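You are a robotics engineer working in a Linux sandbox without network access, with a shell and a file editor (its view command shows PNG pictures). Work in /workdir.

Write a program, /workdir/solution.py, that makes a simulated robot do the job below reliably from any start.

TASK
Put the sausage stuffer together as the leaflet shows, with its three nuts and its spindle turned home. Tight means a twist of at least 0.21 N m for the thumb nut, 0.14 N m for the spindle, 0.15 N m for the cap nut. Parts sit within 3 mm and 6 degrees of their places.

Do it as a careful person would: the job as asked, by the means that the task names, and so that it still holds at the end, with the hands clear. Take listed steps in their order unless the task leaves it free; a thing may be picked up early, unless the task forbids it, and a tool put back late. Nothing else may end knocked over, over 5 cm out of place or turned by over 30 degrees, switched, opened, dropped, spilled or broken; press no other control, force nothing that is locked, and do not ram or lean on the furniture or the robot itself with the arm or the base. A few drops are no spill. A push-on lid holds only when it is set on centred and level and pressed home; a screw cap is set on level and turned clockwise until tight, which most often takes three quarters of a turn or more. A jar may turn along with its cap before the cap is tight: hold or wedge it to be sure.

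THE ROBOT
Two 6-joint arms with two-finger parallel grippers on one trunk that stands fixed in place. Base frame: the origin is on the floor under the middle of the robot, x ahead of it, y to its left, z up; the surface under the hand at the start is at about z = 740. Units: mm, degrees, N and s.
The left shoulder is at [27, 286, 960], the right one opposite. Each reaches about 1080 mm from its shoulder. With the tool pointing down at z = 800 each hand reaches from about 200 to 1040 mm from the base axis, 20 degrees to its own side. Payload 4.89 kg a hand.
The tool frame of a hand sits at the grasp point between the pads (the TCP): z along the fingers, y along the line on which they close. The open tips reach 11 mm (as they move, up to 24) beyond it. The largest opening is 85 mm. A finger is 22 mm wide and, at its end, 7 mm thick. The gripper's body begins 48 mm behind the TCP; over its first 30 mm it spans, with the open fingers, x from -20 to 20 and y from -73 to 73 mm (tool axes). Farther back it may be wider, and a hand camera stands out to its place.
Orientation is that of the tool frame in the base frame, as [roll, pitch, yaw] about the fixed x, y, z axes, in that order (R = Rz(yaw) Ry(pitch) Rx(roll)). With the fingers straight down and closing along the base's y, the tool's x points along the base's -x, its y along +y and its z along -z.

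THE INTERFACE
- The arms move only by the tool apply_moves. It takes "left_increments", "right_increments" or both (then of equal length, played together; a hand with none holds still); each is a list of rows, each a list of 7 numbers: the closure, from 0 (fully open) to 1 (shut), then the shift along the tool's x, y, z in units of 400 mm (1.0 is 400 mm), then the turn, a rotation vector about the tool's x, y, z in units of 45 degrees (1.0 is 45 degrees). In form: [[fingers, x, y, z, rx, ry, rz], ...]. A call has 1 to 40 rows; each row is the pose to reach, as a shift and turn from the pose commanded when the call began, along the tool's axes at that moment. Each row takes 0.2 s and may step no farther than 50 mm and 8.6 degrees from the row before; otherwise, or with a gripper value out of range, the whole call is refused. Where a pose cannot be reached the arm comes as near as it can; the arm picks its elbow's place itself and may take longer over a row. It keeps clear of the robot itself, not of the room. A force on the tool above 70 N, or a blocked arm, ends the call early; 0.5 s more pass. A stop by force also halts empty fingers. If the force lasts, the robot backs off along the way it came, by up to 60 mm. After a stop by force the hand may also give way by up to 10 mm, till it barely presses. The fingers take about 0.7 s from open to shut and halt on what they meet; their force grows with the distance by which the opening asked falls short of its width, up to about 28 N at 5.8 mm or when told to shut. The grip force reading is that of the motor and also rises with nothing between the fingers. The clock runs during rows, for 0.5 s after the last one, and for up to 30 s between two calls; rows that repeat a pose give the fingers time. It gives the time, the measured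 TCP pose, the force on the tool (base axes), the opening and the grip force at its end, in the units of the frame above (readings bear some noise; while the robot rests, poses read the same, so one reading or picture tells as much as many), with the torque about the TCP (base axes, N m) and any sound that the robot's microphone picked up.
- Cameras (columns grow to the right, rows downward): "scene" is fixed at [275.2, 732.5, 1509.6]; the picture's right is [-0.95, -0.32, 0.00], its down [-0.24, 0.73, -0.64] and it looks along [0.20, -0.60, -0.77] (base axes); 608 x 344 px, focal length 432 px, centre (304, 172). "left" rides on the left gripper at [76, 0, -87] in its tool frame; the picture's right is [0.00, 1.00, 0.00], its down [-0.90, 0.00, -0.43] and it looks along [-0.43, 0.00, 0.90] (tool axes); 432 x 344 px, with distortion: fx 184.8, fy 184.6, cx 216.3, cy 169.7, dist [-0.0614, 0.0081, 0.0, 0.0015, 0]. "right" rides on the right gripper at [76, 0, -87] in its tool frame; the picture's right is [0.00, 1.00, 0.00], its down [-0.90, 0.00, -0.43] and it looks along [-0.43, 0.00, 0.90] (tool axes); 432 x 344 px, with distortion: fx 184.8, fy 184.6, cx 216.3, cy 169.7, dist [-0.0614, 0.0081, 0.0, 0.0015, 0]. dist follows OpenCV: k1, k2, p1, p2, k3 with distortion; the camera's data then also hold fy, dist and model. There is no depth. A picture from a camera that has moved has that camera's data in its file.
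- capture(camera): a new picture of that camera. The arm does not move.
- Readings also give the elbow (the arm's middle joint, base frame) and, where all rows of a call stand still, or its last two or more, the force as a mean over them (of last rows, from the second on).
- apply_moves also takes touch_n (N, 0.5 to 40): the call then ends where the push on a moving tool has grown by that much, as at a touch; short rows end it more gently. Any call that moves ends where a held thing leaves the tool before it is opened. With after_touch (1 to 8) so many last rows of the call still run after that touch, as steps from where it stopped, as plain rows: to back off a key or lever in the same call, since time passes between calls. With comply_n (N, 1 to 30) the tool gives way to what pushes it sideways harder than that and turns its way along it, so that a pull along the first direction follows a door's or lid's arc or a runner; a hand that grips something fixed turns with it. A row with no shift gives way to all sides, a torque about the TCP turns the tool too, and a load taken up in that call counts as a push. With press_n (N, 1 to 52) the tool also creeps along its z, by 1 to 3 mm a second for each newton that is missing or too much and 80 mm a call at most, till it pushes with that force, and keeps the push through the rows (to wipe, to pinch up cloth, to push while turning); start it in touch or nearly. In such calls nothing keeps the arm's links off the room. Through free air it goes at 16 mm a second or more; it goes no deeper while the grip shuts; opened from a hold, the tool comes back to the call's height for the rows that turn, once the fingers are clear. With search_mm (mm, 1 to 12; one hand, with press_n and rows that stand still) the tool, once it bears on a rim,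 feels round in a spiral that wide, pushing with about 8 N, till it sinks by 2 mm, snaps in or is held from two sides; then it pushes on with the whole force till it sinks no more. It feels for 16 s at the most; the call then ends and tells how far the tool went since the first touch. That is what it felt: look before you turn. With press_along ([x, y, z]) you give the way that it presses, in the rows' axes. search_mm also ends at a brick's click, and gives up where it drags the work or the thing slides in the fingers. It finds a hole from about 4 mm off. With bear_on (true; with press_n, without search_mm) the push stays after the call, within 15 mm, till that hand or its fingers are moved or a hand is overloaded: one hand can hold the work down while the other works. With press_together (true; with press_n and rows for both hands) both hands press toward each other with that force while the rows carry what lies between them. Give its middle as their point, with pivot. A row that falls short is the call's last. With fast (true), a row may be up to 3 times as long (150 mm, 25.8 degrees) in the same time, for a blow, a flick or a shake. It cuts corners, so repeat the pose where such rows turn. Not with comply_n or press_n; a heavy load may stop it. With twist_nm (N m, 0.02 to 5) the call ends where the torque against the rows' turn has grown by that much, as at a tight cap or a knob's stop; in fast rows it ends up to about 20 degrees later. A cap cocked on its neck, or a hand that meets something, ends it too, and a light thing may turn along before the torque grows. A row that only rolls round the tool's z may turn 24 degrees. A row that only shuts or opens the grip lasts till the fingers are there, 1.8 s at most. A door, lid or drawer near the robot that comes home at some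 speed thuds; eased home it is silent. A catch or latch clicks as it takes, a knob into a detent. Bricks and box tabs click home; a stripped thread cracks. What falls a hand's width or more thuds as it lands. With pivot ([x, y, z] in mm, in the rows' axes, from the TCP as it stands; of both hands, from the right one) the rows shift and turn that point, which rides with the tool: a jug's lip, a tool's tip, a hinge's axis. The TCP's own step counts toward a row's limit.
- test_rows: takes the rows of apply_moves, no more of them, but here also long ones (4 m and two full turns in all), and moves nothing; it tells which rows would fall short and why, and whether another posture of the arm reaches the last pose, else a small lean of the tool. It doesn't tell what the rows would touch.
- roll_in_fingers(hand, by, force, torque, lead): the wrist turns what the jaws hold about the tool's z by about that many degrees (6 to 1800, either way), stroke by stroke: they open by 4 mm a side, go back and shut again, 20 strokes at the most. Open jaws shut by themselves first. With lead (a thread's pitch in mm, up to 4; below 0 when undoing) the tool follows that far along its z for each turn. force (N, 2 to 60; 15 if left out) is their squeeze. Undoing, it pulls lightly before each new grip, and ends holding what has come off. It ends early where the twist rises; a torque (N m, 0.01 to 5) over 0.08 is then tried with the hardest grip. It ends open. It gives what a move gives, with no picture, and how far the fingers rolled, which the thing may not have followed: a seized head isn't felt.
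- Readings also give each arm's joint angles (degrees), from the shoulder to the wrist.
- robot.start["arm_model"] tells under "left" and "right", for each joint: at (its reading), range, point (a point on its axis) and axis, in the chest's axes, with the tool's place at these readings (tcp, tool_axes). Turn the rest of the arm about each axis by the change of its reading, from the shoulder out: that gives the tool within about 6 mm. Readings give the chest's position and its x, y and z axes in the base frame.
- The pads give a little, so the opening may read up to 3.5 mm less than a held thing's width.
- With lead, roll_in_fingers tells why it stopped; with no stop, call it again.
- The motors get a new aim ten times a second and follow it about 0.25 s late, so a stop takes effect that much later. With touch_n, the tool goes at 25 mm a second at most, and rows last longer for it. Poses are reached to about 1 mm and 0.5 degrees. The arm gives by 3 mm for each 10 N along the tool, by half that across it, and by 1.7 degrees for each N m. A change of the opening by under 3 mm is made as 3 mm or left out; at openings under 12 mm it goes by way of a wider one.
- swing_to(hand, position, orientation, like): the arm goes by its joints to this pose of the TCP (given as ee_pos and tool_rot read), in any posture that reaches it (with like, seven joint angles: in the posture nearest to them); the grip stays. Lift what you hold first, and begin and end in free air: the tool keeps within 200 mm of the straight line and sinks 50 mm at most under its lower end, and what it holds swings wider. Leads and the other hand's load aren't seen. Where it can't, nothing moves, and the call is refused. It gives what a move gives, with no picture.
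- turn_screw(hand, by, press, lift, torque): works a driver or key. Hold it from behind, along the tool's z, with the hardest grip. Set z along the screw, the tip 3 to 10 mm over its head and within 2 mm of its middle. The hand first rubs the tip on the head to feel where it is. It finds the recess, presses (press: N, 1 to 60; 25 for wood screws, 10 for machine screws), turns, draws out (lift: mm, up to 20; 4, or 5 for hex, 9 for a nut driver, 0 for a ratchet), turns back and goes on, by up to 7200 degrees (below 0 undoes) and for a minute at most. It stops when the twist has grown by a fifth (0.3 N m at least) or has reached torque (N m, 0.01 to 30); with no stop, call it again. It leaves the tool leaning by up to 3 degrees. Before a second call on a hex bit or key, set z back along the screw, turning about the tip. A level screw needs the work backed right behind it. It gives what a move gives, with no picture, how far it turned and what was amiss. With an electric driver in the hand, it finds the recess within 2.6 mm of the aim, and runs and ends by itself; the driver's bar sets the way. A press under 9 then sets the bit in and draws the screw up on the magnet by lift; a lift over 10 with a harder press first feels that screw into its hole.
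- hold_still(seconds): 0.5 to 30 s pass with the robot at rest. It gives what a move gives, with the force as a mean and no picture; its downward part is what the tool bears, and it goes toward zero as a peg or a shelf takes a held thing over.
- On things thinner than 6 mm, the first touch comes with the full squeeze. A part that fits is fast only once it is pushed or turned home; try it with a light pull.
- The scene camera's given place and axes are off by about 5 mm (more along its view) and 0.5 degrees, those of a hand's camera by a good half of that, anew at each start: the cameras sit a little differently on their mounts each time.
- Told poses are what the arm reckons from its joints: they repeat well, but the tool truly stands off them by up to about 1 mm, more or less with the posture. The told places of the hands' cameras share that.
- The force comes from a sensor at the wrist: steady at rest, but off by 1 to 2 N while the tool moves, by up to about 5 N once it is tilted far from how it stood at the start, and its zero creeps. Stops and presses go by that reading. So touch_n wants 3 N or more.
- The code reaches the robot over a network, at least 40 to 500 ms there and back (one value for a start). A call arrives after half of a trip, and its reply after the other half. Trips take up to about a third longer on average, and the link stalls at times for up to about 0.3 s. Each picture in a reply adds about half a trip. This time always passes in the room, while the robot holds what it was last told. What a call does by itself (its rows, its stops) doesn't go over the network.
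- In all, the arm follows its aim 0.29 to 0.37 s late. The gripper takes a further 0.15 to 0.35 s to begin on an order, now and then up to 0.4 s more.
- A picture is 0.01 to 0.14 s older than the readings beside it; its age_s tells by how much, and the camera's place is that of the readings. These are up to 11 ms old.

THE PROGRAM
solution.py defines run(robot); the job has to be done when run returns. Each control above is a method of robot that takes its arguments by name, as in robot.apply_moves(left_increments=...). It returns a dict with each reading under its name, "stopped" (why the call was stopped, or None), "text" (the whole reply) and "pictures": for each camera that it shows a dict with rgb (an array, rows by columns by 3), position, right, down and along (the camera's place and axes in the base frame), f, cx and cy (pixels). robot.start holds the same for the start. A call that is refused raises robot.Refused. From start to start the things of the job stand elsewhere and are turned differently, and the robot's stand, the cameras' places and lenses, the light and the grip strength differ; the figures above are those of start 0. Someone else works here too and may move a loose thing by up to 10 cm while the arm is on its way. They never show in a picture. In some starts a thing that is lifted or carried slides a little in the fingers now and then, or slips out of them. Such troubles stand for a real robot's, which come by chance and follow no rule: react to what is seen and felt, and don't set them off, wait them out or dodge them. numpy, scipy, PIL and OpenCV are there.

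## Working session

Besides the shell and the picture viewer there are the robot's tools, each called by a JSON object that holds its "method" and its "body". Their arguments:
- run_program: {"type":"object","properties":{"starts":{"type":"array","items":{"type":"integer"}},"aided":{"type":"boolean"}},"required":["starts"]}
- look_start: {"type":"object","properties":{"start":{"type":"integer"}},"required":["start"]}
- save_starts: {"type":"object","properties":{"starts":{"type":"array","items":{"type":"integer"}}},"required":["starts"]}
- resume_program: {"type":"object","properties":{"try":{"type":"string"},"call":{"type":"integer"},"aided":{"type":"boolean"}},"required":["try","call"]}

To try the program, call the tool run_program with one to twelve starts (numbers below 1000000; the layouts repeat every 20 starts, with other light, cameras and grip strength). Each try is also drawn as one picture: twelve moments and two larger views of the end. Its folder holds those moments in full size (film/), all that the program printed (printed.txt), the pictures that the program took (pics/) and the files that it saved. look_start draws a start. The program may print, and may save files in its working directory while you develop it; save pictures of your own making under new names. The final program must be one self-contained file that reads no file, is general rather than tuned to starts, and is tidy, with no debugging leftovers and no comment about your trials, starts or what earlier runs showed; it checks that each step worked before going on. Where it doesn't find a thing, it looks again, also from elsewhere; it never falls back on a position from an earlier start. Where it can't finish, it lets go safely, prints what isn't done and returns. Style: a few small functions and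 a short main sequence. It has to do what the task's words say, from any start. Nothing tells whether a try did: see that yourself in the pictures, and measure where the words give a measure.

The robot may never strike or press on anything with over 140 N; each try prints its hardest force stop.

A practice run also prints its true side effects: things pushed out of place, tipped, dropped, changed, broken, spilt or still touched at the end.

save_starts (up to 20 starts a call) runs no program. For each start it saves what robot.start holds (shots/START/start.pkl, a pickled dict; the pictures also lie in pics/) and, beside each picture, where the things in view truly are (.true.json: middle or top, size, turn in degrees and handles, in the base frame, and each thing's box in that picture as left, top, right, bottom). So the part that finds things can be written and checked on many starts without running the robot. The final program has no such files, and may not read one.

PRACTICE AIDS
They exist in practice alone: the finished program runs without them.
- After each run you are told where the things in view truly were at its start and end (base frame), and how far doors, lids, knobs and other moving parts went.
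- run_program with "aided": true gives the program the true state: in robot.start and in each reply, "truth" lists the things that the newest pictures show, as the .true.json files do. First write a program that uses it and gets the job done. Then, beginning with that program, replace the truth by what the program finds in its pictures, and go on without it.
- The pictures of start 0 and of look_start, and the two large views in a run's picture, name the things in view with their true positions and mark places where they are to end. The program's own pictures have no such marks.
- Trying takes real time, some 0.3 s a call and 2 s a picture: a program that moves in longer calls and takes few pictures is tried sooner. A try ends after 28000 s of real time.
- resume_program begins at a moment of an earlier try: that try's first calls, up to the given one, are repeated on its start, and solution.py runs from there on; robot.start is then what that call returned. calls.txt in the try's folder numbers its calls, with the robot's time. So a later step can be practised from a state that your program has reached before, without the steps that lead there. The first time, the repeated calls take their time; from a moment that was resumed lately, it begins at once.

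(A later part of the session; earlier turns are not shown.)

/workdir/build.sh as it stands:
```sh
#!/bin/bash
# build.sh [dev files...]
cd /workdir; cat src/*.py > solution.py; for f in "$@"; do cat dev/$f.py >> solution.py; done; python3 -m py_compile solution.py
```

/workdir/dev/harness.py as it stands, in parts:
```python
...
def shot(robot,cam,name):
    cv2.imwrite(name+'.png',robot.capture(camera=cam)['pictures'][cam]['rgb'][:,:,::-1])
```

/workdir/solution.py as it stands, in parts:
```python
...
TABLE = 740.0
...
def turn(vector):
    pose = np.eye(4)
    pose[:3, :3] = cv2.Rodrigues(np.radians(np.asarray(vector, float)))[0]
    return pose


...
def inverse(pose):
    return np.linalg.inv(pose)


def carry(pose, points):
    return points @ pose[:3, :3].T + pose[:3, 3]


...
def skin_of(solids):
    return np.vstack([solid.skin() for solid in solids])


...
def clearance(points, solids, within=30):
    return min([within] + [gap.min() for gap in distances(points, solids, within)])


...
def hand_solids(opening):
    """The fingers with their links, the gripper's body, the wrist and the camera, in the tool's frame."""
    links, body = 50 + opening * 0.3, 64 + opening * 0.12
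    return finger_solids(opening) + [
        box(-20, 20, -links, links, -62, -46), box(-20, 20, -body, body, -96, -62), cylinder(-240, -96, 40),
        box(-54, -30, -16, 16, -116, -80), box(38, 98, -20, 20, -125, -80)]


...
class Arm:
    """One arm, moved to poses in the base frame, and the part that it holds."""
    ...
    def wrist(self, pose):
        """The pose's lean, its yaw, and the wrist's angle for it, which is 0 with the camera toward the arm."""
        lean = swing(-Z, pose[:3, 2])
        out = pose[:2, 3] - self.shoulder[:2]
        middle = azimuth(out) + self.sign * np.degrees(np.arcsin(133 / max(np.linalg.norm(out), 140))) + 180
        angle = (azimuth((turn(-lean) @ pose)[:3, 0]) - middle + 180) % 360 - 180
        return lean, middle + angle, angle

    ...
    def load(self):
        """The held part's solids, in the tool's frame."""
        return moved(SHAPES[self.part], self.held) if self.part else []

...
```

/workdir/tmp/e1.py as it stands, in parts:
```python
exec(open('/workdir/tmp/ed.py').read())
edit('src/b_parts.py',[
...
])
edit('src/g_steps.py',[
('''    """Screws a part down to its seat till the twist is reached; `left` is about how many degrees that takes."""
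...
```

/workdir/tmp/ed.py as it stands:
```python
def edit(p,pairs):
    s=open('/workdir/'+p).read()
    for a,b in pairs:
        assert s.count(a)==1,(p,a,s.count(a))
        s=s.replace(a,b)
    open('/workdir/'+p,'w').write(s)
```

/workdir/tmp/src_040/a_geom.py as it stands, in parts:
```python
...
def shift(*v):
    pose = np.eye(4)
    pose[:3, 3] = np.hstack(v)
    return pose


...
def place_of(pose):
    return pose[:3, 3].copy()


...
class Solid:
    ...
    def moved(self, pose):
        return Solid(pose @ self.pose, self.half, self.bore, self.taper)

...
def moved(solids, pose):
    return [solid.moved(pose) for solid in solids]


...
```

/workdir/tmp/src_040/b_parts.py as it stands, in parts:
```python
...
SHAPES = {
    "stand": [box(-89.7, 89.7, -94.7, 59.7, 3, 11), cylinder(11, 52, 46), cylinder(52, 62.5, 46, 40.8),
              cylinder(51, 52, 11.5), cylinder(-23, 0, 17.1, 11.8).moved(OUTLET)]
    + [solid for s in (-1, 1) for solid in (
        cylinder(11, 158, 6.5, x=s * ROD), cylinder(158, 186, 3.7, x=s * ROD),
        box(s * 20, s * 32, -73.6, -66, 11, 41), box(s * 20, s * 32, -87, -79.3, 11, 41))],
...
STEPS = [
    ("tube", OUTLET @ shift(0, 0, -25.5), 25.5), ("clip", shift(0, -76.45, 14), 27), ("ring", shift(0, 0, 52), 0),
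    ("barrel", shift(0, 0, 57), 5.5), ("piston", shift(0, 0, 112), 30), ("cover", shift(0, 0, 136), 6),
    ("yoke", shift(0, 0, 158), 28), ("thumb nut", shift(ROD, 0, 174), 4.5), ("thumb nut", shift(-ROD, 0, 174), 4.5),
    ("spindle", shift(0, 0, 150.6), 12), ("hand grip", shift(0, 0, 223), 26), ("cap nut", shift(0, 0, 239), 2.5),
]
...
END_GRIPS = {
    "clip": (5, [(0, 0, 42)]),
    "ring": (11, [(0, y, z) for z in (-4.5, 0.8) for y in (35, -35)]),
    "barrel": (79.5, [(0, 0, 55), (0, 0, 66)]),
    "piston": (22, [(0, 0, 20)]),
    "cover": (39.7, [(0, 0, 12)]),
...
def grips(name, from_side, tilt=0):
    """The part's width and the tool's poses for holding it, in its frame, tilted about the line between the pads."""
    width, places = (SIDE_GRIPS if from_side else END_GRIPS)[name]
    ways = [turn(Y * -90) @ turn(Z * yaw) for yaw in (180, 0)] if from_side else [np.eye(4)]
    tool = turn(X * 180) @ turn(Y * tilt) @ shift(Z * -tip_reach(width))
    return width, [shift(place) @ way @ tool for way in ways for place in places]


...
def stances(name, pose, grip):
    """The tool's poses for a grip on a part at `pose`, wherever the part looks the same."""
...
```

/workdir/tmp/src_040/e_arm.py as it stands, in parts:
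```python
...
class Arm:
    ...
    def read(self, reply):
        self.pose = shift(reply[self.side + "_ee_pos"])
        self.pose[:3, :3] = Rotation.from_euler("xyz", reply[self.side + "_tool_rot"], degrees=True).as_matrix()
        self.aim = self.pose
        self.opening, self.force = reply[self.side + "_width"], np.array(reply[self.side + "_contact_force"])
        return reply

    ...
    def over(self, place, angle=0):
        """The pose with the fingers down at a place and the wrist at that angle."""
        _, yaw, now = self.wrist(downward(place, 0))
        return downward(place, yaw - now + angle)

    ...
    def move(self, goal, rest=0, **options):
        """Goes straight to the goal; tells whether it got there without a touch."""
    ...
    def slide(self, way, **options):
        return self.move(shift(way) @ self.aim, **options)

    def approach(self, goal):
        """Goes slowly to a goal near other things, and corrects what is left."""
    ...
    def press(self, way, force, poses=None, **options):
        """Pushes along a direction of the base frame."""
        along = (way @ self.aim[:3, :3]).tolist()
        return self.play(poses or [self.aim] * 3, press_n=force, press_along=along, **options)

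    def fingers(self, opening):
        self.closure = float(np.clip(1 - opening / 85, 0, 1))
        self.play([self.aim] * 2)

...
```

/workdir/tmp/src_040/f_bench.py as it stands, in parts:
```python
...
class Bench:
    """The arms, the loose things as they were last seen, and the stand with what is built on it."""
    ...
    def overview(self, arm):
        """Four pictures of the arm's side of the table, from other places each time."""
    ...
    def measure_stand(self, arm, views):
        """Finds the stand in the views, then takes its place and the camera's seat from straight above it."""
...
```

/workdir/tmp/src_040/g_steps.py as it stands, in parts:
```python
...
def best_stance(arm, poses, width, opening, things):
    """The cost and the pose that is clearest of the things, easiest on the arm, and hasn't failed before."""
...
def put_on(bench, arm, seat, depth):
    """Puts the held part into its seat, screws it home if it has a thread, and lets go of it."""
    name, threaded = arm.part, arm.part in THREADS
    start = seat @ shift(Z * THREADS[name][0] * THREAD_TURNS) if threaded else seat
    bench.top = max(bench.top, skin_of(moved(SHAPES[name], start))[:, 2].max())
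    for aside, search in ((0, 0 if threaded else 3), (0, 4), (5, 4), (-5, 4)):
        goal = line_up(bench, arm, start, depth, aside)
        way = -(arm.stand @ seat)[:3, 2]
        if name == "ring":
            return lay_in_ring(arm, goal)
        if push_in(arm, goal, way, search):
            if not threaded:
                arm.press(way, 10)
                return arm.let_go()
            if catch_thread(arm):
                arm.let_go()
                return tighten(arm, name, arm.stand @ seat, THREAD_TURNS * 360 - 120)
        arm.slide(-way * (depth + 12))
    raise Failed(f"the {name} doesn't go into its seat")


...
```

```bash
cd /workdir && cp solution.py tmp/solution_040.py && cat dev/log.py dev/t2.py | head -70; cat > dev/t1.py <<'E'
def run(robot):
    for side in ('left','right'):
        arm=Arm(robot,side)
        r=robot.capture(camera=side)
        print(side,ps(arm.pose),arm.opening)
        for t in r['truth']:
            if t['name'] in('spindle','yoke'): print('  ',t, carry(inverse(arm.pose),np.array(t['centre'],float)))
    shot(robot,'scene','sc')
E
./build.sh harness t1
```

```text
# ======== development hooks
def gaps(p,s): return np.array([30]+[g.min() for g in distances(p,s)])
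TN={**NAMES,'blue tray':'barrel tray','green tray':'spindle tray'}
CEN={'stand':[0,-17.5,93],'tube':[0,0,53.3],'spindle':[0,0,49],'clip':[0,0,29],'ring':[0,0,2.5],'barrel':[0,0,42.5],'piston':[0,0,19],'cover':[0,0,11],'yoke':[0,0,8],'thumb nut':[0,0,6.5],'hand grip':[0,0,8],'cap nut':[0,0,8.5]}
_SPY=[None]; _B=[None]
def err(name,pose):
    tr=_TRUTH.get(TN.get(name,name))
    if not tr or pose is None: return ''
    c=carry(pose,np.array(CEN.get(name,[0,0,12]),float)); t=min(tr,key=lambda t:np.linalg.norm(c-t['centre']))
    return 'err%s tilt%s'%(np.round(c-t['centre'],1),t['tilt'])
def nameof(solids): return next((n for n,s in SHAPES.items() if s is solids),'stand')
def log(*a): print('[%d %.0fs]'%(_SPY[0].n,_SPY[0].t),*a)
_fit=fit; _LAST=[]
def fit(solids,pose,views,spread,*a,**k):
    p,q=_fit(solids,pose,views,spread,*a,**k); who=sys._getframe(1).f_code.co_name; n=nameof(solids)
    if who in('recognise','<listcomp>','best_fit') or (who=='measure_stand' and 'mount_spread' not in k): return p,q
    d=inverse(pose)@p
    log('  fit',who,n,'q%.2f'%q,'d',np.round(place_of(p)-place_of(pose),1),np.round(turn_of(d),1),err(n,p),len(views))
    show('%s %s %.2f'%(who,n,q),views[-1],moved(solids,p),a[0] if a else (),p); return p,q
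_bf=best_fit
def best_fit(solids,starts,views,spread,*a,**k):
    p,q=_bf(solids,starts,views,spread,*a,**k); who=sys._getframe(1).f_code.co_name; n=nameof(solids); t=views[-1].tool
    log('  '+('held' if who=='measure_held' else 'best '+who),n,'q%.2f'%q,np.round((place_of(p)-place_of(starts[0]))@t[:3,:3],1),np.round(turn_of(inverse(t)@p@inverse(starts[0])@t),1),err(n,p),'(was %s)'%err(n,starts[0]).split(' tilt')[0][3:])
    show('%s %s %.2f'%('held' if who=='measure_held' else who,n,q),views[-1],moved(solids,p),a[0] if a else (),p); return p,q
_rec=recognise
def recognise(name,views,area,*a,**k):
    F=_rec(name,views,area,*a,**k)
    if len(views)<4:
        log('  recognise',name,' | '.join('%.2f %s %s %s'%(s,np.round(place_of(p)),np.round(p[:3,2],2),err(name,p)) for s,p in F[:2]))
        for v in views: show('rec %s %.2f'%(name,F[0][0]),v,moved(SHAPES[name],F[0][1]),(),F[0][1])
    return F
_sv=Bench.survey
def _survey(self):
    _sv(self); log('survey',[a.mount for a in self.arms]); print('     '+'; '.join('%s %s'%(n,err(n,p) or np.round(place_of(p))) for n,p in self.loose))
Bench.survey=_survey
_cg=choose_grip
def choose_grip(bench,arm,name,pose,seat):
    r=_cg(bench,arm,name,pose,seat); w,o,t=r
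    log('  grip',name,np.round(place_of(inverse(pose)@t@shift(Z*tip_reach(w))),1),'open',o,'angle %.0f lean %.0f'%(arm.wrist(t)[2],np.linalg.norm(arm.wrist(t)[0])),'gaps',np.sort(gaps(carry(t,skin_of(hand_solids(o))),bench.obstacles(arm)))[:3].round(1)); return r
_pi=push_in
def push_in(arm,goal,way,search):
    r=_pi(arm,goal,way,search); log('  push_in',r,'left',np.round(place_of(goal)-place_of(arm.pose),1),'angle %.0f'%arm.wrist(goal)[2],'gap',gaps(carry(goal,skin_of(hand_solids(min(85,arm.width+14)))),_B[0].stuffer(arm)).min().round(1)); return r
_as=assemble
def assemble(bench,name,seat,depth):
    _B[0]=bench; k=len(STEPS)-len(bench.wanted)
    pickle.dump(dict(arms=[{a:b for a,b in arm.__dict__.items() if a!='robot'} for arm in bench.arms],k=k,loose=bench.loose,misses=bench.misses,surveys=bench.surveys),open('state%d.pkl'%k,'wb'))
    log('STEP',k,name); _as(bench,name,seat,depth)
    log('DONE',name,err(name,bench.arms[0].stand@seat))
_run=run
def restore(robot,folder,k):
    _SPY[0]=robot=Spy(robot); bench=Bench(robot); st=pickle.load(open(glob.glob('/workdir/runs/%s/state%d.pkl'%(folder,k))[0],'rb'))
    for arm,d in zip(bench.arms,st['arms']): arm.__dict__.update(d); arm.read(robot.start)
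    bench.loose,bench.misses,bench.surveys=st['loose'],st['misses'],st['surveys']
    for name,seat,_ in STEPS[:k]: bench.built+=moved(SHAPES[name],seat); bench.wanted.remove(name)
    bench.top=skin_of(bench.built)[:,2].max()
    _B[0]=bench; return robot,bench
def run(robot):
    _SPY[0]=Spy(robot)
    try: _run(_SPY[0])
    except Exception:
        import traceback; print('CRASH',traceback.format_exc())
    print('-'*3000)
_gr=grasp
def grasp(arm,name,*a):
    try: _gr(arm,name,*a)
    finally: log('  width',name,arm.opening)
def run(robot):
    robot=Spy(robot); print(os.getcwd(),os.path.exists('/workdir/tmp/m19.npy'),robot.start.keys())
    L=Arm(robot,'left'); R=Arm(robot,'right'); R.mount[:]=[-0.18,-0.9,6.37,0.2,0.35,0.16]
```

{"method": "resume_program", "body": {"try": "040_start116", "call": 441, "aided": true}}

```text
start 116: the program ran to its end; ended at 1392 s after 3 calls; force stops 0; side effects: longganisa spindle is still touched; picture: runs/041_start116/film.png
truly, at the start (base frame, mm): stuffer stand middle [461.0, 256.0, 833.0], turned -73.0 degrees; sealing ring middle [345.0, 585.0, 754.0], turned -90.0 degrees; filled barrel middle [475.0, 553.0, 786.0], turned -109.0 degrees; piston middle [325.0, 46.0, 763.0], turned -90.0 degrees; barrel cover middle [515.0, 44.0, 755.0], turned -90.0 degrees; yoke middle [467.0, -224.0, 748.0], turned 176.0 degrees; hand grip middle [418.0, 50.0, 752.0], turned -90.0 degrees; stuffing tube middle [483.0, 461.0, 764.0], turned -90.0 degrees; locking clip middle [345.0, 460.0, 773.0], turned -90.0 degrees; thumb nut middle [316.0, -49.0, 750.0], turned -90.0 degrees; thumb nut middle [284.0, -116.0, 750.0], turned -13.0 degrees; spindle middle [378.0, -54.0, 756.0], turned -174.0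 degrees; cap nut middle [546.0, -31.0, 752.0], turned -50.0 degrees; sausage stuffer leaflet middle [723.0, 339.0, 873.0], turned -95.0 degrees; barrel tray middle [430.0, 525.0, 752.0], turned -90.0 degrees; spindle tray middle [421.0, -24.0, 753.0], turned -90.0 degrees
truly, at the end (base frame, mm): stuffer stand middle [463.0, 257.0, 833.0], turned -73.0 degrees; filled barrel middle [479.0, 262.0, 839.0], turned -153.0 degrees; piston middle [479.0, 262.0, 871.0], turned -91.0 degrees; barrel cover middle [479.0, 262.0, 887.0], turned -80.0 degrees; yoke middle [479.0, 262.0, 906.0], turned -73.0 degrees; hand grip middle [418.0, 50.0, 752.0], turned -90.0 degrees; stuffing tube middle [388.0, 234.0, 771.0], turned -74.0 degrees; locking clip middle [406.0, 239.0, 783.0], turned 107.0 degrees; thumb nut middle [499.0, 199.0, 921.0], turned -108.0 degrees; thumb nut middle [460.0, 325.0, 921.0], turned 29.0 degrees; spindle middle [478.0, 261.0, 976.0], turned -63.0 degrees; cap nut middle [546.0, -31.0, 752.0], turned -50.0 degrees; sausage stuffer leaflet middle [723.0, 339.0, 873.0], turned -95.0 degrees; salt shaker middle [700.0, -520.0, 898.0], turned -90.0 degrees; barrel tray middle [430.0, 525.0, 752.0], turned -90.0 degrees; spindle tray middle [421.0, -24.0, 753.0], turned -90.0 degrees
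left [ 478.3  261.2 1009.5] [179.7   0.3 179.6] 27.7
   {'name': 'yoke', 'centre': [479.0, 262.0, 906.0], 'size': [164.0, 30.0, 16.0], 'yaw': -73.0, 'tilt': 0, 'foot_top_z': [898.0, 914.0]} [ -0.15   0.26 103.51]
   {'name': 'spindle', 'centre': [478.0, 261.0, 976.0], 'size': [28.0, 28.0, 98.0], 'yaw': -63.0, 'tilt': 2, 'foot_top_z': [926.0, 1026.0]} [ 0.47 -0.38 33.5 ]
right [ 400.7 -379.9 1069.7] [179.8  -0.2 164.1] 33.4
   {'name': 'yoke', 'centre': [479.0, 262.0, 906.0], 'size': [164.0, 30.0, 16.0], 'yaw': -73.0, 'tilt': 0, 'foot_top_z': [898.0, 914.0]} [ 99.98 638.22 166.28]
   {'name': 'spindle', 'centre': [478.0, 261.0, 976.0], 'size': [28.0, 28.0, 98.0], 'yaw': -63.0, 'tilt': 2, 'foot_top_z': [926.0, 1026.0]} [100.91 637.22  96.28]
```

```bash
cd /workdir && cat > dev/t1.py <<'E'
def run(robot):
    robot=Spy(robot)
    arm=Arm(robot,'left'); arm.closure=1-(27.7-9)/85
    def tell(label):
        r=robot.capture(camera='left')
        t=[t for t in r['truth'] if t['name']=='spindle'][0]
        print(label,ps(arm.pose),arm.opening,t['centre'],t['tilt'],t['foot_top_z'],carry(inverse(arm.pose),np.array(t['centre'],float)))
    tell('start')
    goal=shift(Z*-24)@arm.aim
    arm.slide(-Z*32,touch_n=5); tell('touch')
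    arm.press(-Z,8,[arm.aim]*12); tell('press')
    arm.press(-Z,9,search_mm=4); tell('search')
E
./build.sh harness t1
```

```text
(no output)
```

{"method": "resume_program", "body": {"try": "040_start116", "call": 452, "aided": true}}

```text
start 116: the program ran to its end; ended at 1438 s after 7 calls; force stops 0; side effects: longganisa spindle is still touched; picture: runs/042_start116/film.png
truly, at the start (base frame, mm): stuffer stand middle [461.0, 256.0, 833.0], turned -73.0 degrees; sealing ring middle [345.0, 585.0, 754.0], turned -90.0 degrees; filled barrel middle [475.0, 553.0, 786.0], turned -109.0 degrees; piston middle [325.0, 46.0, 763.0], turned -90.0 degrees; barrel cover middle [515.0, 44.0, 755.0], turned -90.0 degrees; yoke middle [467.0, -224.0, 748.0], turned 176.0 degrees; hand grip middle [418.0, 50.0, 752.0], turned -90.0 degrees; stuffing tube middle [483.0, 461.0, 764.0], turned -90.0 degrees; locking clip middle [345.0, 460.0, 773.0], turned -90.0 degrees; thumb nut middle [316.0, -49.0, 750.0], turned -90.0 degrees; thumb nut middle [284.0, -116.0, 750.0], turned -13.0 degrees; spindle middle [378.0, -54.0, 756.0], turned -174.0 degrees; cap nut middle [546.0, -31.0, 752.0], turned -50.0 degrees; sausage stuffer leaflet middle [723.0, 339.0, 873.0], turned -95.0 degrees; barrel tray middle [430.0, 525.0, 752.0], turned -90.0 degrees; spindle tray middle [421.0, -24.0, 753.0], turned -90.0 degrees
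truly, at the end (base frame, mm): stuffer stand middle [463.0, 257.0, 833.0], turned -73.0 degrees; filled barrel middle [479.0, 262.0, 839.0], turned -153.0 degrees; barrel cover middle [479.0, 262.0, 887.0], turned -80.0 degrees; yoke middle [479.0, 262.0, 906.0], turned -73.0 degrees; hand grip middle [418.0, 50.0, 752.0], turned -90.0 degrees; stuffing tube middle [388.0, 234.0, 771.0], turned -74.0 degrees; locking clip middle [406.0, 239.0, 783.0], turned 107.0 degrees; thumb nut middle [499.0, 199.0, 921.0], turned -108.0 degrees; thumb nut middle [460.0, 325.0, 921.0], turned 29.0 degrees; spindle middle [478.0, 261.0, 963.0], turned -62.0 degrees; cap nut middle [546.0, -31.0, 752.0], turned -50.0 degrees; sausage stuffer leaflet middle [723.0, 339.0, 873.0], turned -95.0 degrees; barrel tray middle [430.0, 525.0, 752.0], turned -90.0 degrees; salt shaker middle [700.0, -520.0, 898.0], turned -90.0 degrees; spindle tray middle [421.0, -24.0, 753.0], turned -90.0 degrees
start [ 477.3  261.6 1009.5] [179.7   0.3 179.1] 27.7 [477.0, 262.0, 976.0] 3 [926.0, 1026.0] [ 0.48  0.22 33.5 ]
    #2 apply left {'touch_n': 5} p=[478.0, 261.7, 997.1] f=[1.2, -0.1, 0.7] t=[-0.02, -0.04, -0.03] w=27.7 :: stopped in row 1 (left hand): touch
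touch [478.  261.7 997.1] [179.6   0.4 179.1] 27.7 [477.0, 262.0, 963.0] 4 [913.0, 1014.0] [ 1.24  0.05 34.09]
    #4 apply left {'press_n': 8} p=[478.4, 261.7, 997.0] f=[0.4, 0.3, 7.4] t=[0.03, 0.12, -0.03] w=27.7 :: 
press [478.4 261.7 997. ] [179.6   0.3 179.1] 27.7 [478.0, 262.0, 963.0] 5 [913.0, 1014.0] [ 0.58  0.06 34.  ]
    #6 apply left {'press_n': 9, 'search_mm': 4} p=[478.8, 261.7, 995.7] f=[1.1, -1.6, 6.0] t=[-0.08, 0.08, -0.02] w=27.7 :: the left tool went since the first touch: [0.3, 0.1, -1.3]
search [478.8 261.7 995.7] [179.7   0.5 179.7] 27.7 [478.0, 261.0, 963.0] 7 [913.0, 1014.0] [ 1.08 -0.88 32.69]
```

```bash
cd /workdir && cat > dev/t1.py <<'E'
def run(robot):
    arm=Arm(robot,'right'); arm.closure=1-arm.opening/85
    arm.move(arm.over([484,79,1120]),rest=2)
    T=robot.capture(camera='right')['truth']
    jobs=[(t['name'],np.array(t['centre'],float)) for t in T if t['name'] in('thumb nut','cap nut')]
    def yaws(c):
        r=robot.capture(camera='right')['truth']
        return [(t['name'],t['yaw']) for t in r if t['name'] in('thumb nut','cap nut','spindle') and np.linalg.norm(np.array(t['centre'])[:2]-c[:2])<10]
    for name,c in jobs:
        w=END_GRIPS[name][0]
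        arm.move(arm.over([c[0],c[1],1080]),rest=1); arm.fingers(w+14)
        seat=shift(c-Z*(6.5 if name=='thumb nut' else 8.5))
        tool=best_stance(arm,stances(name,seat,grips(name,False)[1][0]),w,w+14,moved(SHAPES['hand grip'],shift(484,79,963)) if name=='thumb nut' else [])[1]
        arm.move(shift(Z*(1080-tool[2,3]))@tool,rest=2); arm.approach(tool)
        print(name,'before',yaws(c)); arm.fingers(0)
        out=[]
        for k in range(14):
            r=arm.read(robot.apply_moves(right_increments=[[1,0,0,0,0,0,1.0/45]]*3))
            out.append((r['right_wrist_torque'][2],[y for _,y in yaws(c)]))
            if abs(r['right_wrist_torque'][2])>0.36: break
        print('  ',out); arm.fingers(w+14); arm.slide(Z*(1080-arm.aim[2,3]))
E
./build.sh harness t1; grep -h "held spindle" runs/0{2,3}*/printed.txt | awk '{$1="";$2="";print}' | tail -60
```

```text
  held spindle q0.73 [ 1. -0.7 1.1] [-0.1 1. 0. ] err[-0.4 -0.8 -0.7] tilt2 (was [ 0.1 -0.2 0.4])
  held spindle q0.72 [ 1.2 -0.6 1. ] [-0.1 1.1 0. ] err[-0.1 -0.3 -0.4] tilt2 (was [0.4 0.2 0.6])
  held spindle q0.68 [-3.8 0. 5.2] [ 0. -0.3 -0. ] err[ 3.9 1.9 -4.3] tilt90 (was [0.4 0.3 0.6])
  held spindle q0.85 [-1.3 0.4 1.1] [-0.3 -0.3 0. ] err[ 0.2 0.1 -1.3] tilt0 (was [-0.9 -0. -0.2])
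  held spindle q0.83 [-1.2 0.3 0.7] [-0.2 -0.5 -0. ] err[-0.2 0.8 -1.3] tilt1 (was [-0.9 0.6 -0.6])
  held spindle q0.60 [-0. 0.1 3.9] [0. 0.4 0. ] err[ 1.2 0.3 -1.2] tilt92 (was [1.2 0.1 3. ])
  held spindle q0.79 [ 1.2 -0.1 0.8] [ 0.3 0.8 -0. ] err[ 0.9 0.1 -0.7] tilt1 (was [ 1.3 -0.1 0.1])
  held spindle q0.81 [ 1.1 -0.5 0.9] [ 0.5 0.8 -0. ] err[ 0.9 -0.6 -0.6] tilt2 (was [ 1.3 -0.7 0.3])
  held spindle q0.82 [-1.7 -0.2 1.1] [ 0. -0.7 0. ] err[ 0. 0.8 -1.3] tilt1 (was [-0.9 0.3 -0.2])
  held spindle q0.78 [-1.4 -0.2 1.2] [ 0.1 -0.4 0. ] err[-0.4 0.6 -1.5] tilt0 (was [-1.4 0.1 -0.3])
  held spindle q0.67 [-2.3 -0.3 4.5] [-0. 1.8 -0.1] err[ 2.4 1.8 -2.1] tilt93 (was [0.2 1. 4. ])
  held spindle q0.77 [-1.2 0.3 -0.6] [-0.3 -0.4 -0. ] err[ 0. -0.1 -1. ] tilt1 (was [-0.7 0.3 -1.6])
  held spindle q0.77 [-0.8 0.2 -0.2] [-0.2 0.1 0. ] err[-0.1 -0.5 -1.3] tilt0 (was [-0.9 -0.1 -1.5])
  held spindle q0.53 [-1.1 0.1 1.7] [-0. -1. 0.] err[1.2 1. 0.3] tilt89 (was [0.3 0.4 1.1])
  held spindle q0.68 [ 1. -0.5 1.1] [ 0.4 0.6 -0. ] err[ 0.4 0.3 -0.6] tilt2 (was [0.9 0.4 0.6])
  held spindle q0.76 [ 1. -0.6 1.1] [ 0.5 0.7 -0. ] err[ 0.8 -0.3 -0.6] tilt2 (was [ 1.2 -0.2 0.6])
  held spindle q0.57 [ 0.8 -0.3 2. ] [0. 1.1 0. ] err[-0.5 -0.6 -0.9] tilt89 (was [ 0.1 -0. 0.1])
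  held spindle q0.70 [-0.8 -0.4 1.4] [ 0.3 -0.1 -0. ] err[ 0.9 -0.2 -1.6] tilt1 (was [ 0.2 0. -0.2])
  held spindle q0.74 [-0.1 -0.2 1.5] [ 0.2 0.4 -0. ] err[ 0.9 -0.4 -1.3] tilt1 (was [ 0.4 -0.3 0.2])
  held spindle q0.64 [-0.8 0.1 5.3] [ 0. -0.1 0. ] err[-0.1 0.2 -3.2] tilt91 (was [-0.8 -0.1 2.2])
  held spindle q0.78 [-0.6 0.3 0.2] [-0.5 -0.5 -0. ] err[ 0.2 -0.1 -0.1] tilt1 (was [-0. 0.1 0.1])
  held spindle q0.79 [-0.7 0.2 0.2] [-0.4 -0.4 -0. ] err[-0. -0.4 -0.2] tilt1 (was [-0.3 -0.2 0.1])
  held spindle q0.59 [-1.2 -0.2 1.1] [-0. 0.3 -0. ] err[ 1.4 0.5 -0.9] tilt90 (was [0.3 0.2 0.5])
  held spindle q0.74 [ 0.2 -0.3 0.5] [ 0.2 0.4 -0. ] err[ 1.2 -0.3 -0.8] tilt1 (was [ 1.2 -0.1 -0.3])
  held spindle q0.78 [ 0.5 -0.2 0.7] [ 0.2 0.6 -0. ] err[ 0.6 -0.4 -0.2] tilt1 (was [ 0.5 -0.3 0.5])
  held spindle q0.52 [ 0.2 -0. 0.8] [-0. -0.5 0.1] err[-0.2 -0.2 0.4] tilt90 (was [-0.1 -0.1 1.6])
  held spindle q0.72 [-1.5 0.2 1.6] [-0.1 -0.8 -0. ] err[ 0.7 -0.2 -1.6] tilt0 (was [-0.2 0. 0. ])
  held spindle q0.78 [ 0.4 0.1 -0. ] [-0.1 0.2 -0. ] err[ 1.3 -1. -1.5] tilt1 (was [ 1.6 -1. -1.5])
  held spindle q0.73 [-1.2 0. -1.1] [-0.1 -0.7 -0. ] err[ 0.4 0.7 -0.4] tilt1 (was [-0.2 0.4 -1.5])
  held spindle q0.68 [-0.7 0.2 -0.6] [-0.2 -0.1 0. ] err[ 1.1 0.5 -0.7] tilt0 (was [ 0.6 0. -1.4])
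  held spindle q0.60 [-3.5 -0.1 4.6] [ 0. -1.4 -0.1] err[ 3.4 1.3 -3.5] tilt89 (was [ 0.1 0. -0.1])
  held spindle q0.68 [-0.2 0.2 3.2] [-0.1 0.4 0. ] err[ 0.8 -0.2 -1.4] tilt1 (was [ 0.2 -0.1 1.8])
  held spindle q0.76 [ 0.6 0.1 -0.8] [-0. 0. 0.] err[-0.1 -0.1 -0.6] tilt1 (was [ 0.5 -0.4 -1.4])
  held spindle q0.64 [-2.2 -0.1 6.8] [ 0. -0.2 -0. ] err[ 1.9 0.4 -4.1] tilt107 (was [-0.2 -0.5 2.9])
  held spindle q0.35 [-5.1 0.1 3.3] [ 0. 2.7 -0. ] err[ 4.4 -1.2 4.8] tilt5 (was [-2. 2.4 8.1])
  held spindle q0.36 [3.1 0.2 7.8] [-0. -1. 0.] err[ 1.2 1. -3. ] tilt6 (was [ 4.2 -1. 4.9])
  held spindle q0.34 [-2.3 -0. 0.6] [ 0.1 -1.3 -0. ] err[ 2.4 0.2 -4.3] tilt5 (was [ 1.2 0.8 -3.7])
  held spindle q0.36 [-2.6 0.2 0.4] [ 0.2 -2. -0. ] err[ 1.8 1. -4.2] tilt7 (was [ 0.8 1.1 -3.8])
  held spindle q0.40 [4.5 0.5 3.6] [-0.2 -0.3 -0. ] err[-2.9 3.4 -6.9] tilt5 (was [ 1.1 0.7 -3.3])
  held spindle q0.35 [-6.8 -0.2 0.2] [-0. 0.4 -0. ] err[ 3.7 -0.1 -7.6] tilt5 (was [-2.4 3.7 -7.3])
  held spindle q0.40 [-2.7 -0. -0.1] [-0. -1.9 -0. ] err[ 4.4 -0.3 -6.8] tilt5 (was [ 3.5 0.2 -7. ])
  held spindle q0.39 [-0.6 -0. -0.8] [ 0. -0.8 0. ] err[ 4.2 -0.5 -7.3] tilt4 (was [ 4.3 -0.5 -8. ])
  held spindle q0.55 [ 2.4 -1.1 -4.1] [ 0.6 -0.1 0. ] err[ 1.4 -1.1 -3.6] tilt1 (was [ 3.8 -1.7 -7.8])
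  held spindle q0.64 [-0. -1. -0.2] [ 0.6 -0.2 0. ] err[ 1.5 -0.8 -3. ] tilt1 (was [ 1.8 -0.4 -3.2])
  held spindle q0.72 [ 1.3 -0.8 -1.8] [ 0.5 -0. 0. ] err[ 0.1 -0.9 -2.1] tilt1 (was [ 1.4 -1.2 -4. ])
  held spindle q0.74 [-0.1 -0.6 0. ] [ 0.4 -0.1 0. ] err[ 0.7 -0.8 -1.5] tilt1 (was [ 0.8 -0.6 -1.5])
  held spindle q0.70 [-2.2 0.3 1.4] [-0.2 -0.6 -0. ] err[ 0.1 -0.9 -2.4] tilt0 (was [-1.1 -0.4 -0.5])
  held spindle q0.66 [ 0.8 0.2 -0.3] [-0. 0.3 -0. ] err[-0.8 -0.1 -1.5] tilt1 (was [-0.5 -0.4 -2. ])
  held spindle q0.54 [-1.1 0.2 4.8] [-0. 0.9 0. ] err[ 0.1 -0.1 -3.7] tilt102 (was [-0.5 -0.7 0.3])
  held spindle q0.78 [-1.5 0.5 -0.5] [-0.4 -1.4 -0. ] err[ 0.6 -0. -0.7] tilt1 (was [ 0.3 -0.1 -1.2])
  held spindle q0.80 [-0.9 0.3 -0.2] [-0.3 -0.9 -0. ] err[ 0.3 0.1 -0.4] tilt1 (was [ 0.1 0. -0.7])
  held spindle q0.68 [-3. 0. 8.] [ 0. 2.2 -0.1] err[ 1.6 0.8 -6.5] tilt106 (was [-0.8 -0.2 -0.3])
  held spindle q0.75 [-1.2 0.5 0.1] [-0.2 0.2 0. ] err[ 0.6 -0.3 -1.6] tilt1 (was [-0.8 -0.2 -1.5])
  held spindle q0.74 [-0.8 0.3 0.6] [-0. 1. 0.] err[ 0.9 0. -2. ] tilt1 (was [-0.8 0.1 -1.4])
  held spindle q0.62 [-0.4 0.2 1.1] [ 0. -1.1 -0. ] err[-0.1 -0.1 -1.3] tilt106 (was [-0.7 -0.5 0.7])
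  held spindle q0.78 [-0.4 -0.3 1.2] [-0.3 -0. 0. ] err[ 0.3 -1.3 0.8] tilt0 (was [ 0.2 -0.6 2. ])
  held spindle q0.73 [-0.4 -0.5 1.7] [-0.2 0.3 0. ] err[ 0.7 -1.6 1. ] tilt1 (was [ 0.4 -0.7 2.7])
  held spindle q0.52 [ 3.6 -0.4 -3.1] [-0. 1.3 -0.1] err[-3.2 -1.9 1.8] tilt91 (was [-0.1 -0.1 -0.2])
  held spindle q0.69 [-0.3 -0.2 0.4] [ 0.1 -0.5 0. ] err[ 0.6 0.1 -0.5] tilt0 (was [ 0.8 0.2 -0.1])
  held spindle q0.74 [-0. -0.3 0.3] [ 0.1 -0.3 0. ] err[ 0.7 -0.4 -0.7] tilt0 (was [ 1. -0.3 -0.4])
```

{"method": "resume_program", "body": {"try": "040_start112", "call": 454, "aided": true}}

```text
start 112: the program ran to its end; ended at 2022 s after 119 calls; force stops 0; side effects: none; picture: runs/043_start112/film.png
truly, at the start (base frame, mm): stuffer stand middle [467.0, 81.0, 833.0], turned -97.0 degrees; sealing ring middle [339.0, 439.0, 754.0], turned -87.0 degrees; filled barrel middle [464.0, 437.0, 786.0], turned 43.0 degrees; piston middle [335.0, -115.0, 763.0], turned -90.0 degrees; barrel cover middle [525.0, -117.0, 755.0], turned -90.0 degrees; yoke middle [475.0, -277.0, 752.0], turned 0.0 degrees; hand grip middle [428.0, -111.0, 752.0], turned -90.0 degrees; stuffing tube middle [483.0, 322.0, 764.0], turned -87.0 degrees; locking clip middle [345.0, 314.0, 773.0], turned -87.0 degrees; thumb nut middle [481.0, -224.0, 750.0], turned -146.0 degrees; thumb nut middle [356.0, -282.0, 750.0], turned 129.0 degrees; spindle middle [399.0, -230.0, 756.0], turned -3.0 degrees; cap nut middle [312.0, -215.0, 752.0], turned 43.0 degrees; salt shaker middle [700.0, -670.0, 898.0], turned -90.0 degrees; sausage stuffer leaflet middle [723.0, 115.0, 873.0], turned -91.0 degrees; shaker tray middle [790.0, -740.0, 874.0], turned -90.0 degrees
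truly, at the end (base frame, mm): stuffer stand middle [467.0, 81.0, 833.0], turned -97.0 degrees; sealing ring middle [484.0, 79.0, 794.0], turned -132.0 degrees; filled barrel middle [484.0, 79.0, 839.0], turned -18.0 degrees; piston middle [484.0, 78.0, 871.0], turned -86.0 degrees; barrel cover middle [484.0, 78.0, 887.0], turned -70.0 degrees; yoke middle [484.0, 79.0, 906.0], turned 83.0 degrees; hand grip middle [484.0, 79.0, 971.0], turned -94.0 degrees; stuffing tube middle [388.0, 89.0, 771.0], turned -96.0 degrees; locking clip middle [407.0, 87.0, 783.0], turned 83.0 degrees; thumb nut middle [476.0, 13.0, 921.0], turned -128.0 degrees; thumb nut middle [492.0, 144.0, 921.0], turned 161.0 degrees; spindle middle [484.0, 79.0, 940.0], turned -92.0 degrees; cap nut middle [484.0, 79.0, 988.0], turned 54.0 degrees; sausage stuffer leaflet middle [723.0, 115.0, 873.0], turned -91.0 degrees; barrel tray middle [427.0, 383.0, 752.0], turned -87.0 degrees; spindle tray middle [430.0, -185.0, 753.0], turned -90.0 degrees
thumb nut before [('thumb nut', -128.0)]
   [(0.24, [-128.0]), (0.16, [-128.0]), (0.19, [-128.0]), (0.21, [-128.0]), (0.21, [-128.0]), (0.1, [-128.0]), (0.19, [-128.0]), (0.16, [-128.0]), (0.11, [-128.0]), (0.11, [-128.0]), (0.11, [-128.0]), (0.11, [-128.0]), (0.05, [-128.0]), (0.04, [-128.0])]
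thumb nut before [('thumb nut', 161.0)]
   [(0.02, [161.0]), (0.06, [161.0]), (0.02, [161.0]), (0.04, [161.0]), (0.02, [161.0]), (-0.05, [161.0]), (-0.04, [161.0]), (0.0, [161.0]), (0.1, [161.0]), (0.16, [161.0]), (0.19, [161.0]), (0.22, [161.0]), (0.34, [161.0]), (0.27, [161.0])]
cap nut before [('spindle', -86.0), ('cap nut', 63.0)]
   [(0.17, [-86.0, 63.0]), (0.17, [-86.0, 62.0]), (0.18, [-86.0, 62.0]), (0.19, [-88.0, 60.0]), (0.18, [-88.0, 60.0]), (0.16, [-89.0, 59.0]), (0.17, [-90.0, 58.0]), (0.16, [-91.0, 57.0]), (0.18, [-91.0, 56.0]), (0.17, [-92.0, 55.0]), (0.18, [-92.0, 55.0]), (0.18, [-92.0, 54.0]), (0.16, [-92.0, 54.0]), (0.15, [-92.0, 54.0])]
```

```bash
cd /workdir && cat > dev/t1.py <<'E'
def run(robot):
    arm=Arm(robot,'right'); arm.closure=1-arm.opening/85
    arm.move(arm.over([484,79,1120]),rest=2)
    c=np.array([484,79,988.])
    def yaws():
        r={t['name']:t['yaw'] for t in robot.capture(camera='right')['truth']}
        return [r.get(n) for n in ('spindle','hand grip','cap nut')]
    def tz():
        r=robot.hold_still(seconds=0.5); return r['right_wrist_torque'][2]
    def snd(r): return [l for l in r['text'].split('\n') if 'sound' in l or 'heard' in l]
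    for name,seat,n in (('cap nut',shift(c-Z*8.5),8),('hand grip',shift(484,79,963),24)):
        w=END_GRIPS[name][0]
        arm.move(arm.over([c[0],c[1],1080]),rest=1); arm.fingers(min(w+14,85))
        tool=arm.over(carry(seat,place_of(grips(name,False)[1][0])),60)
        arm.move(shift(Z*(1080-tool[2,3]))@tool,rest=2); arm.approach(tool)
        print(name,'zero',[tz() for _ in range(4)],yaws()); arm.fingers(0)
        for k in range(n):
            r=arm.read(robot.apply_moves(right_increments=[[1,0,0,0,0,0,i*1.0/45] for i in (1,2,3,4,5)]))
            print('  ',k*5+5,r['right_wrist_torque'][2],tz(),yaws(),r['right_finger_force'],r['right_width'],snd(r))
        arm.fingers(min(w+14,85)); print('zero',[tz() for _ in range(3)],yaws()); arm.slide(Z*(1080-arm.aim[2,3]))
E
./build.sh harness t1
```

```text
(no output)
```

{"method": "resume_program", "body": {"try": "040_start112", "call": 454, "aided": true}}

```text
start 112: the program ran to its end; ended at 2046 s after 131 calls; force stops 0; side effects: none; picture: runs/044_start112/film.png
truly, at the start (base frame, mm): stuffer stand middle [467.0, 81.0, 833.0], turned -97.0 degrees; sealing ring middle [339.0, 439.0, 754.0], turned -87.0 degrees; filled barrel middle [464.0, 437.0, 786.0], turned 43.0 degrees; piston middle [335.0, -115.0, 763.0], turned -90.0 degrees; barrel cover middle [525.0, -117.0, 755.0], turned -90.0 degrees; yoke middle [475.0, -277.0, 752.0], turned 0.0 degrees; hand grip middle [428.0, -111.0, 752.0], turned -90.0 degrees; stuffing tube middle [483.0, 322.0, 764.0], turned -87.0 degrees; locking clip middle [345.0, 314.0, 773.0], turned -87.0 degrees; thumb nut middle [481.0, -224.0, 750.0], turned -146.0 degrees; thumb nut middle [356.0, -282.0, 750.0], turned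 129.0 degrees; spindle middle [399.0, -230.0, 756.0], turned -3.0 degrees; cap nut middle [312.0, -215.0, 752.0], turned 43.0 degrees; salt shaker middle [700.0, -670.0, 898.0], turned -90.0 degrees; sausage stuffer leaflet middle [723.0, 115.0, 873.0], turned -91.0 degrees; shaker tray middle [790.0, -740.0, 874.0], turned -90.0 degrees
truly, at the end (base frame, mm): stuffer stand middle [467.0, 81.0, 833.0], turned -97.0 degrees; filled barrel middle [484.0, 79.0, 839.0], turned -18.0 degrees; barrel cover middle [484.0, 78.0, 887.0], turned -70.0 degrees; yoke middle [484.0, 79.0, 906.0], turned 83.0 degrees; hand grip middle [484.0, 79.0, 971.0], turned -114.0 degrees; stuffing tube middle [388.0, 90.0, 771.0], turned -96.0 degrees; locking clip middle [407.0, 87.0, 783.0], turned 83.0 degrees; thumb nut middle [476.0, 13.0, 921.0], turned -128.0 degrees; thumb nut middle [492.0, 144.0, 921.0], turned 161.0 degrees; cap nut middle [484.0, 79.0, 988.0], turned 36.0 degrees; sausage stuffer leaflet middle [723.0, 115.0, 873.0], turned -91.0 degrees; barrel tray middle [427.0, 383.0, 752.0], turned -87.0 degrees; spindle tray middle [430.0, -185.0, 753.0], turned -90.0 degrees
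cap nut zero [-0.03, -0.03, -0.04, -0.04] [None, -86.0, 63.0]
   5 0.21 0.15 [None, -91.0, 58.0] 22.6 26.7 []
   10 0.22 0.15 [None, -93.0, 56.0] 22.3 26.7 []
   15 0.16 0.1 [None, -93.0, 56.0] 23.1 26.7 []
   20 0.13 0.1 [None, -93.0, 55.0] 23.1 26.7 []
   25 0.14 0.1 [None, -93.0, 55.0] 22.4 26.5 []
   30 0.36 0.23 [None, -94.0, 55.0] 22.7 26.0 []
   35 0.32 0.23 [None, -94.0, 52.0] 22.7 26.5 []
   40 0.26 0.19 [None, -94.0, 52.0] 23.0 26.7 []
zero [-0.05, -0.05, -0.05] [None, -94.0, 52.0]
hand grip zero [-0.03, -0.03, -0.03, -0.03] [None, -94.0, 52.0]
   5 1.08 0.84 [None, -96.0, 49.0] 23.5 74.3 []
   10 0.91 0.7 [None, -100.0, 46.0] 22.9 75.2 []
   15 0.73 0.58 [None, -100.0, 46.0] 22.9 75.6 []
   20 0.64 0.53 [None, -101.0, 45.0] 22.7 76.0 []
   25 0.49 0.39 [None, -101.0, 45.0] 23.0 75.6 []
   30 0.34 0.26 [None, -102.0, 45.0] 22.7 74.8 []
   35 0.89 0.74 [None, -102.0, 44.0] 22.8 74.8 []
   40 0.74 0.58 [None, -103.0, 44.0] 23.1 75.6 []
   45 0.62 0.5 [None, -104.0, 43.0] 22.3 76.0 []
   50 0.47 0.37 [None, -104.0, 43.0] 23.0 75.6 []
   55 0.33 0.23 [None, -105.0, 43.0] 22.6 74.8 []
   60 1.0 0.8 [None, -106.0, 42.0] 22.3 74.8 []
   65 0.78 0.62 [None, -106.0, 41.0] 22.5 75.6 []
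   70 0.66 0.55 [None, -107.0, 41.0] 22.8 76.0 []
   75 0.51 0.41 [None, -108.0, 41.0] 23.1 75.6 []
   80 0.31 0.26 [None, -108.0, 41.0] 22.9 75.2 []
   85 1.12 0.91 [None, -109.0, 40.0] 22.2 74.3 []
   90 0.88 0.67 [None, -110.0, 39.0] 22.8 75.6 []
   95 0.67 0.54 [None, -110.0, 39.0] 22.7 76.0 []
   100 0.52 0.43 [None, -111.0, 38.0] 23.1 76.0 []
   105 0.34 0.26 [None, -111.0, 38.0] 22.7 75.2 []
   110 0.96 0.78 [None, -112.0, 37.0] 22.2 74.3 []
   115 0.84 0.68 [None, -113.0, 36.0] 23.0 75.2 []
   120 0.73 0.57 [None, -114.0, 36.0] 22.5 76.0 []
zero [-0.04, -0.04, -0.04] [None, -114.0, 36.0]
```

```bash
cd /workdir && cp tmp/solution_040.py solution.py && python - <<'E'
from glob import glob
import json, numpy as np
for d in sorted(glob('runs/034_start*')+glob('runs/040_start*')):
    P=[(f.split('/')[-1][:-5],np.array(json.load(open(f))['position']),np.array(json.load(open(f))['along'])) for f in sorted(glob(d+'/pics/*.json'))]
    n=sum(1 for k,p,a in P if 1180<p[2]<1205 and not k.startswith('000'))
    C=[l.split() for l in open(d+'/calls.txt')]
    t=[float(c[1]) for c in C]
    rolls=[(c[0],round(t[i]-t[i-1])) for i,c in enumerate(C) if c[3].startswith('roll')]
    print(d[5:],len(C),'spindle line-ups',n,'rolls',len(rolls))
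E
```

```text
034_start100 520 spindle line-ups 1 rolls 8
034_start101 463 spindle line-ups 1 rolls 8
034_start102 489 spindle line-ups 1 rolls 8
034_start103 494 spindle line-ups 1 rolls 8
034_start104 434 spindle line-ups 1 rolls 8
034_start105 445 spindle line-ups 1 rolls 8
034_start106 440 spindle line-ups 1 rolls 8
034_start107 464 spindle line-ups 1 rolls 8
034_start108 449 spindle line-ups 1 rolls 8
034_start109 471 spindle line-ups 2 rolls 8
034_start110 574 spindle line-ups 3 rolls 15
034_start111 491 spindle line-ups 1 rolls 8
040_start112 454 spindle line-ups 1 rolls 8
040_start113 469 spindle line-ups 1 rolls 8
040_start114 447 spindle line-ups 1 rolls 8
040_start115 472 spindle line-ups 2 rolls 9
040_start116 643 spindle line-ups 5 rolls 8
040_start117 501 spindle line-ups 1 rolls 9
040_start118 486 spindle line-ups 1 rolls 9
040_start119 439 spindle line-ups 1 rolls 9
040_start120 425 spindle line-ups 1 rolls 9
040_start121 528 spindle line-ups 1 rolls 8
040_start122 456 spindle line-ups 1 rolls 9
040_start123 486 spindle line-ups 1 rolls 8
```

```bash
cd /workdir && cat > tmp/ho.py <<'E'
import pickle, numpy as np
from solution import *
class R: pass
r=R(); r.start=pickle.load(open(sorted(__import__('glob').glob('shots/*/start.pkl'))[0],'rb'))
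L,Rr=Arm(r,'left'),Arm(r,'right')
np.set_printoptions(precision=2,suppress=True)
name='spindle'
for giver,taker in ((Rr,L),(L,Rr)):
  width,(grip,*_)=grips(name,False)
  for gi in (0,1,2,8,9):
    g=grips(name,True)[1][gi]
    pose=shift(450,0,TABLE+310)@turn(X*-45*taker.sign)@shift(-place_of(grip))
    gp=stances(name,pose,g)[0]; pose=gp@inverse(g)
    hand=moved(hand_solids(33),gp)
    c,tool=best_stance(taker,stances(name,pose,grip),width,60,hand)
    ang=lambda t:np.degrees(np.arccos(abs(t[:3,1]@gp[:3,1])))
    out=[]
    for t in stances(name,pose,grip)[::3]:
        out.append('%d/%d/%d:%.0f'%(ang(t),taker.wrist(t)[2],clearance(carry(t,skin_of(hand_solids(44))),hand),best_stance(taker,[t],width,60,hand)[0]))
    print(giver.side,gi,place_of(g),'cost %.1f'%c,'pads angle %.0f'%ang(tool),'wrist %.0f'%taker.wrist(tool)[2]); 
    if gi in(0,8): print('   ',' '.join(out))
E
PYTHONPATH=. python tmp/ho.py
```

```text
Traceback (most recent call last):
  File "/workdir/tmp/ho.py", line 2, in <module>
    from solution import *
  File "/workdir/solution.py", line 7, in <module>
    import cv2
ModuleNotFoundError: No module named 'cv2'
```

```bash
cd /workdir && PYTHONPATH=.:$PYTHONPATH python tmp/ho.py
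```

```text
right 0 [-17.76  -0.    32.  ] cost 15.0 pads angle 54 wrist -2
    0/-56/17:15 18/-38/17:15 36/-20/14:15 53/-2/15:15 72/15/14:15 89/33/14:15 72/51/14:15 54/69/15:15 36/87/14:16 18/105/17:16 0/123/17:16 17/141/17:16 35/159/14:17 53/177/15:106 71/-164/14:38 89/-146/14:16 72/-128/14:16 54/-110/15:16 36/-92/14:16 18/-74/17:15
right 1 [-17.76  -0.    40.  ] cost 15.0 pads angle 36 wrist -20
right 2 [-17.76  -0.    24.  ] cost 15.0 pads angle 54 wrist -2
right 8 [-17.76   0.    32.  ] cost 15.0 pads angle 54 wrist -2
    0/-56/17:15 18/-38/17:15 36/-20/14:15 54/-2/15:15 72/15/14:15 90/33/14:15 72/51/14:15 53/69/15:15 36/87/14:16 18/105/17:16 0/123/17:16 17/141/17:16 35/159/14:17 54/177/15:106 72/-164/14:38 90/-146/14:16 72/-128/14:16 54/-110/15:16 36/-92/14:16 18/-74/17:15
right 9 [-17.76   0.    40.  ] cost 15.0 pads angle 36 wrist -20
left 0 [-17.76  -0.    32.  ] cost 15.0 pads angle 54 wrist 2
    0/56/17:15 17/74/17:15 35/92/14:16 54/110/15:16 72/128/14:16 89/146/14:16 72/164/14:38 54/-177/15:106 36/-159/14:17 18/-141/17:16 0/-123/17:16 17/-105/17:16 35/-87/14:16 53/-69/15:15 71/-51/14:15 89/-33/14:15 72/-15/14:15 54/2/15:15 36/20/14:15 18/38/17:15
left 1 [-17.76  -0.    40.  ] cost 15.0 pads angle 36 wrist 20
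left 2 [-17.76  -0.    24.  ] cost 15.0 pads angle 54 wrist 2
left 8 [-17.76   0.    32.  ] cost 15.0 pads angle 54 wrist 2
    0/56/17:15 17/74/17:15 36/92/14:16 54/110/15:16 72/128/14:16 90/146/14:16 72/164/14:38 54/-177/15:106 36/-159/14:17 18/-141/17:16 0/-123/17:16 17/-105/17:16 36/-87/14:16 54/-69/15:15 72/-51/14:15 90/-33/14:15 72/-15/14:15 54/2/15:15 36/20/14:15 18/38/17:15
left 9 [-17.76   0.    40.  ] cost 15.0 pads angle 36 wrist 20
```

```bash
cd /workdir && python - <<'E'
exec(open('/workdir/tmp/ed.py').read())
edit('src/g_steps.py',[("((0, 0 if threaded else 3), (0, 4), (5, 4), (-5, 4))","((0, 0 if threaded else 3), (0, 4), (2, 4), (-2, 4), (5, 4), (-5, 4))")])
E
cat > dev/t1.py <<'E'
def run(robot):
    _SPY[0]=robot=Spy(robot); bench=Bench(robot); _B[0]=bench
    for name,seat,_ in STEPS[:9]: bench.built+=moved(SHAPES[name],seat); bench.wanted.remove(name)
    bench.top=skin_of(bench.built)[:,2].max()
    arm=bench.arms[0]; w,(grip,*_)=grips('spindle',False)
    arm.closure=1-(w-9)/85; arm.part,arm.held,arm.width='spindle',inverse(grip),arm.opening
    arm.stand=shift(479,262,740)@turn(Z*-73)
    bench.measure_stand(arm,bench.overview(arm))
    name,seat,depth=STEPS[9]
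    global tighten
    tighten=lambda *a: print('CAUGHT')
    try: put_on(bench,arm,seat,depth)
    except Failed as e: print(e)
E
./build.sh harness log t1
```

```text
(no output)
```

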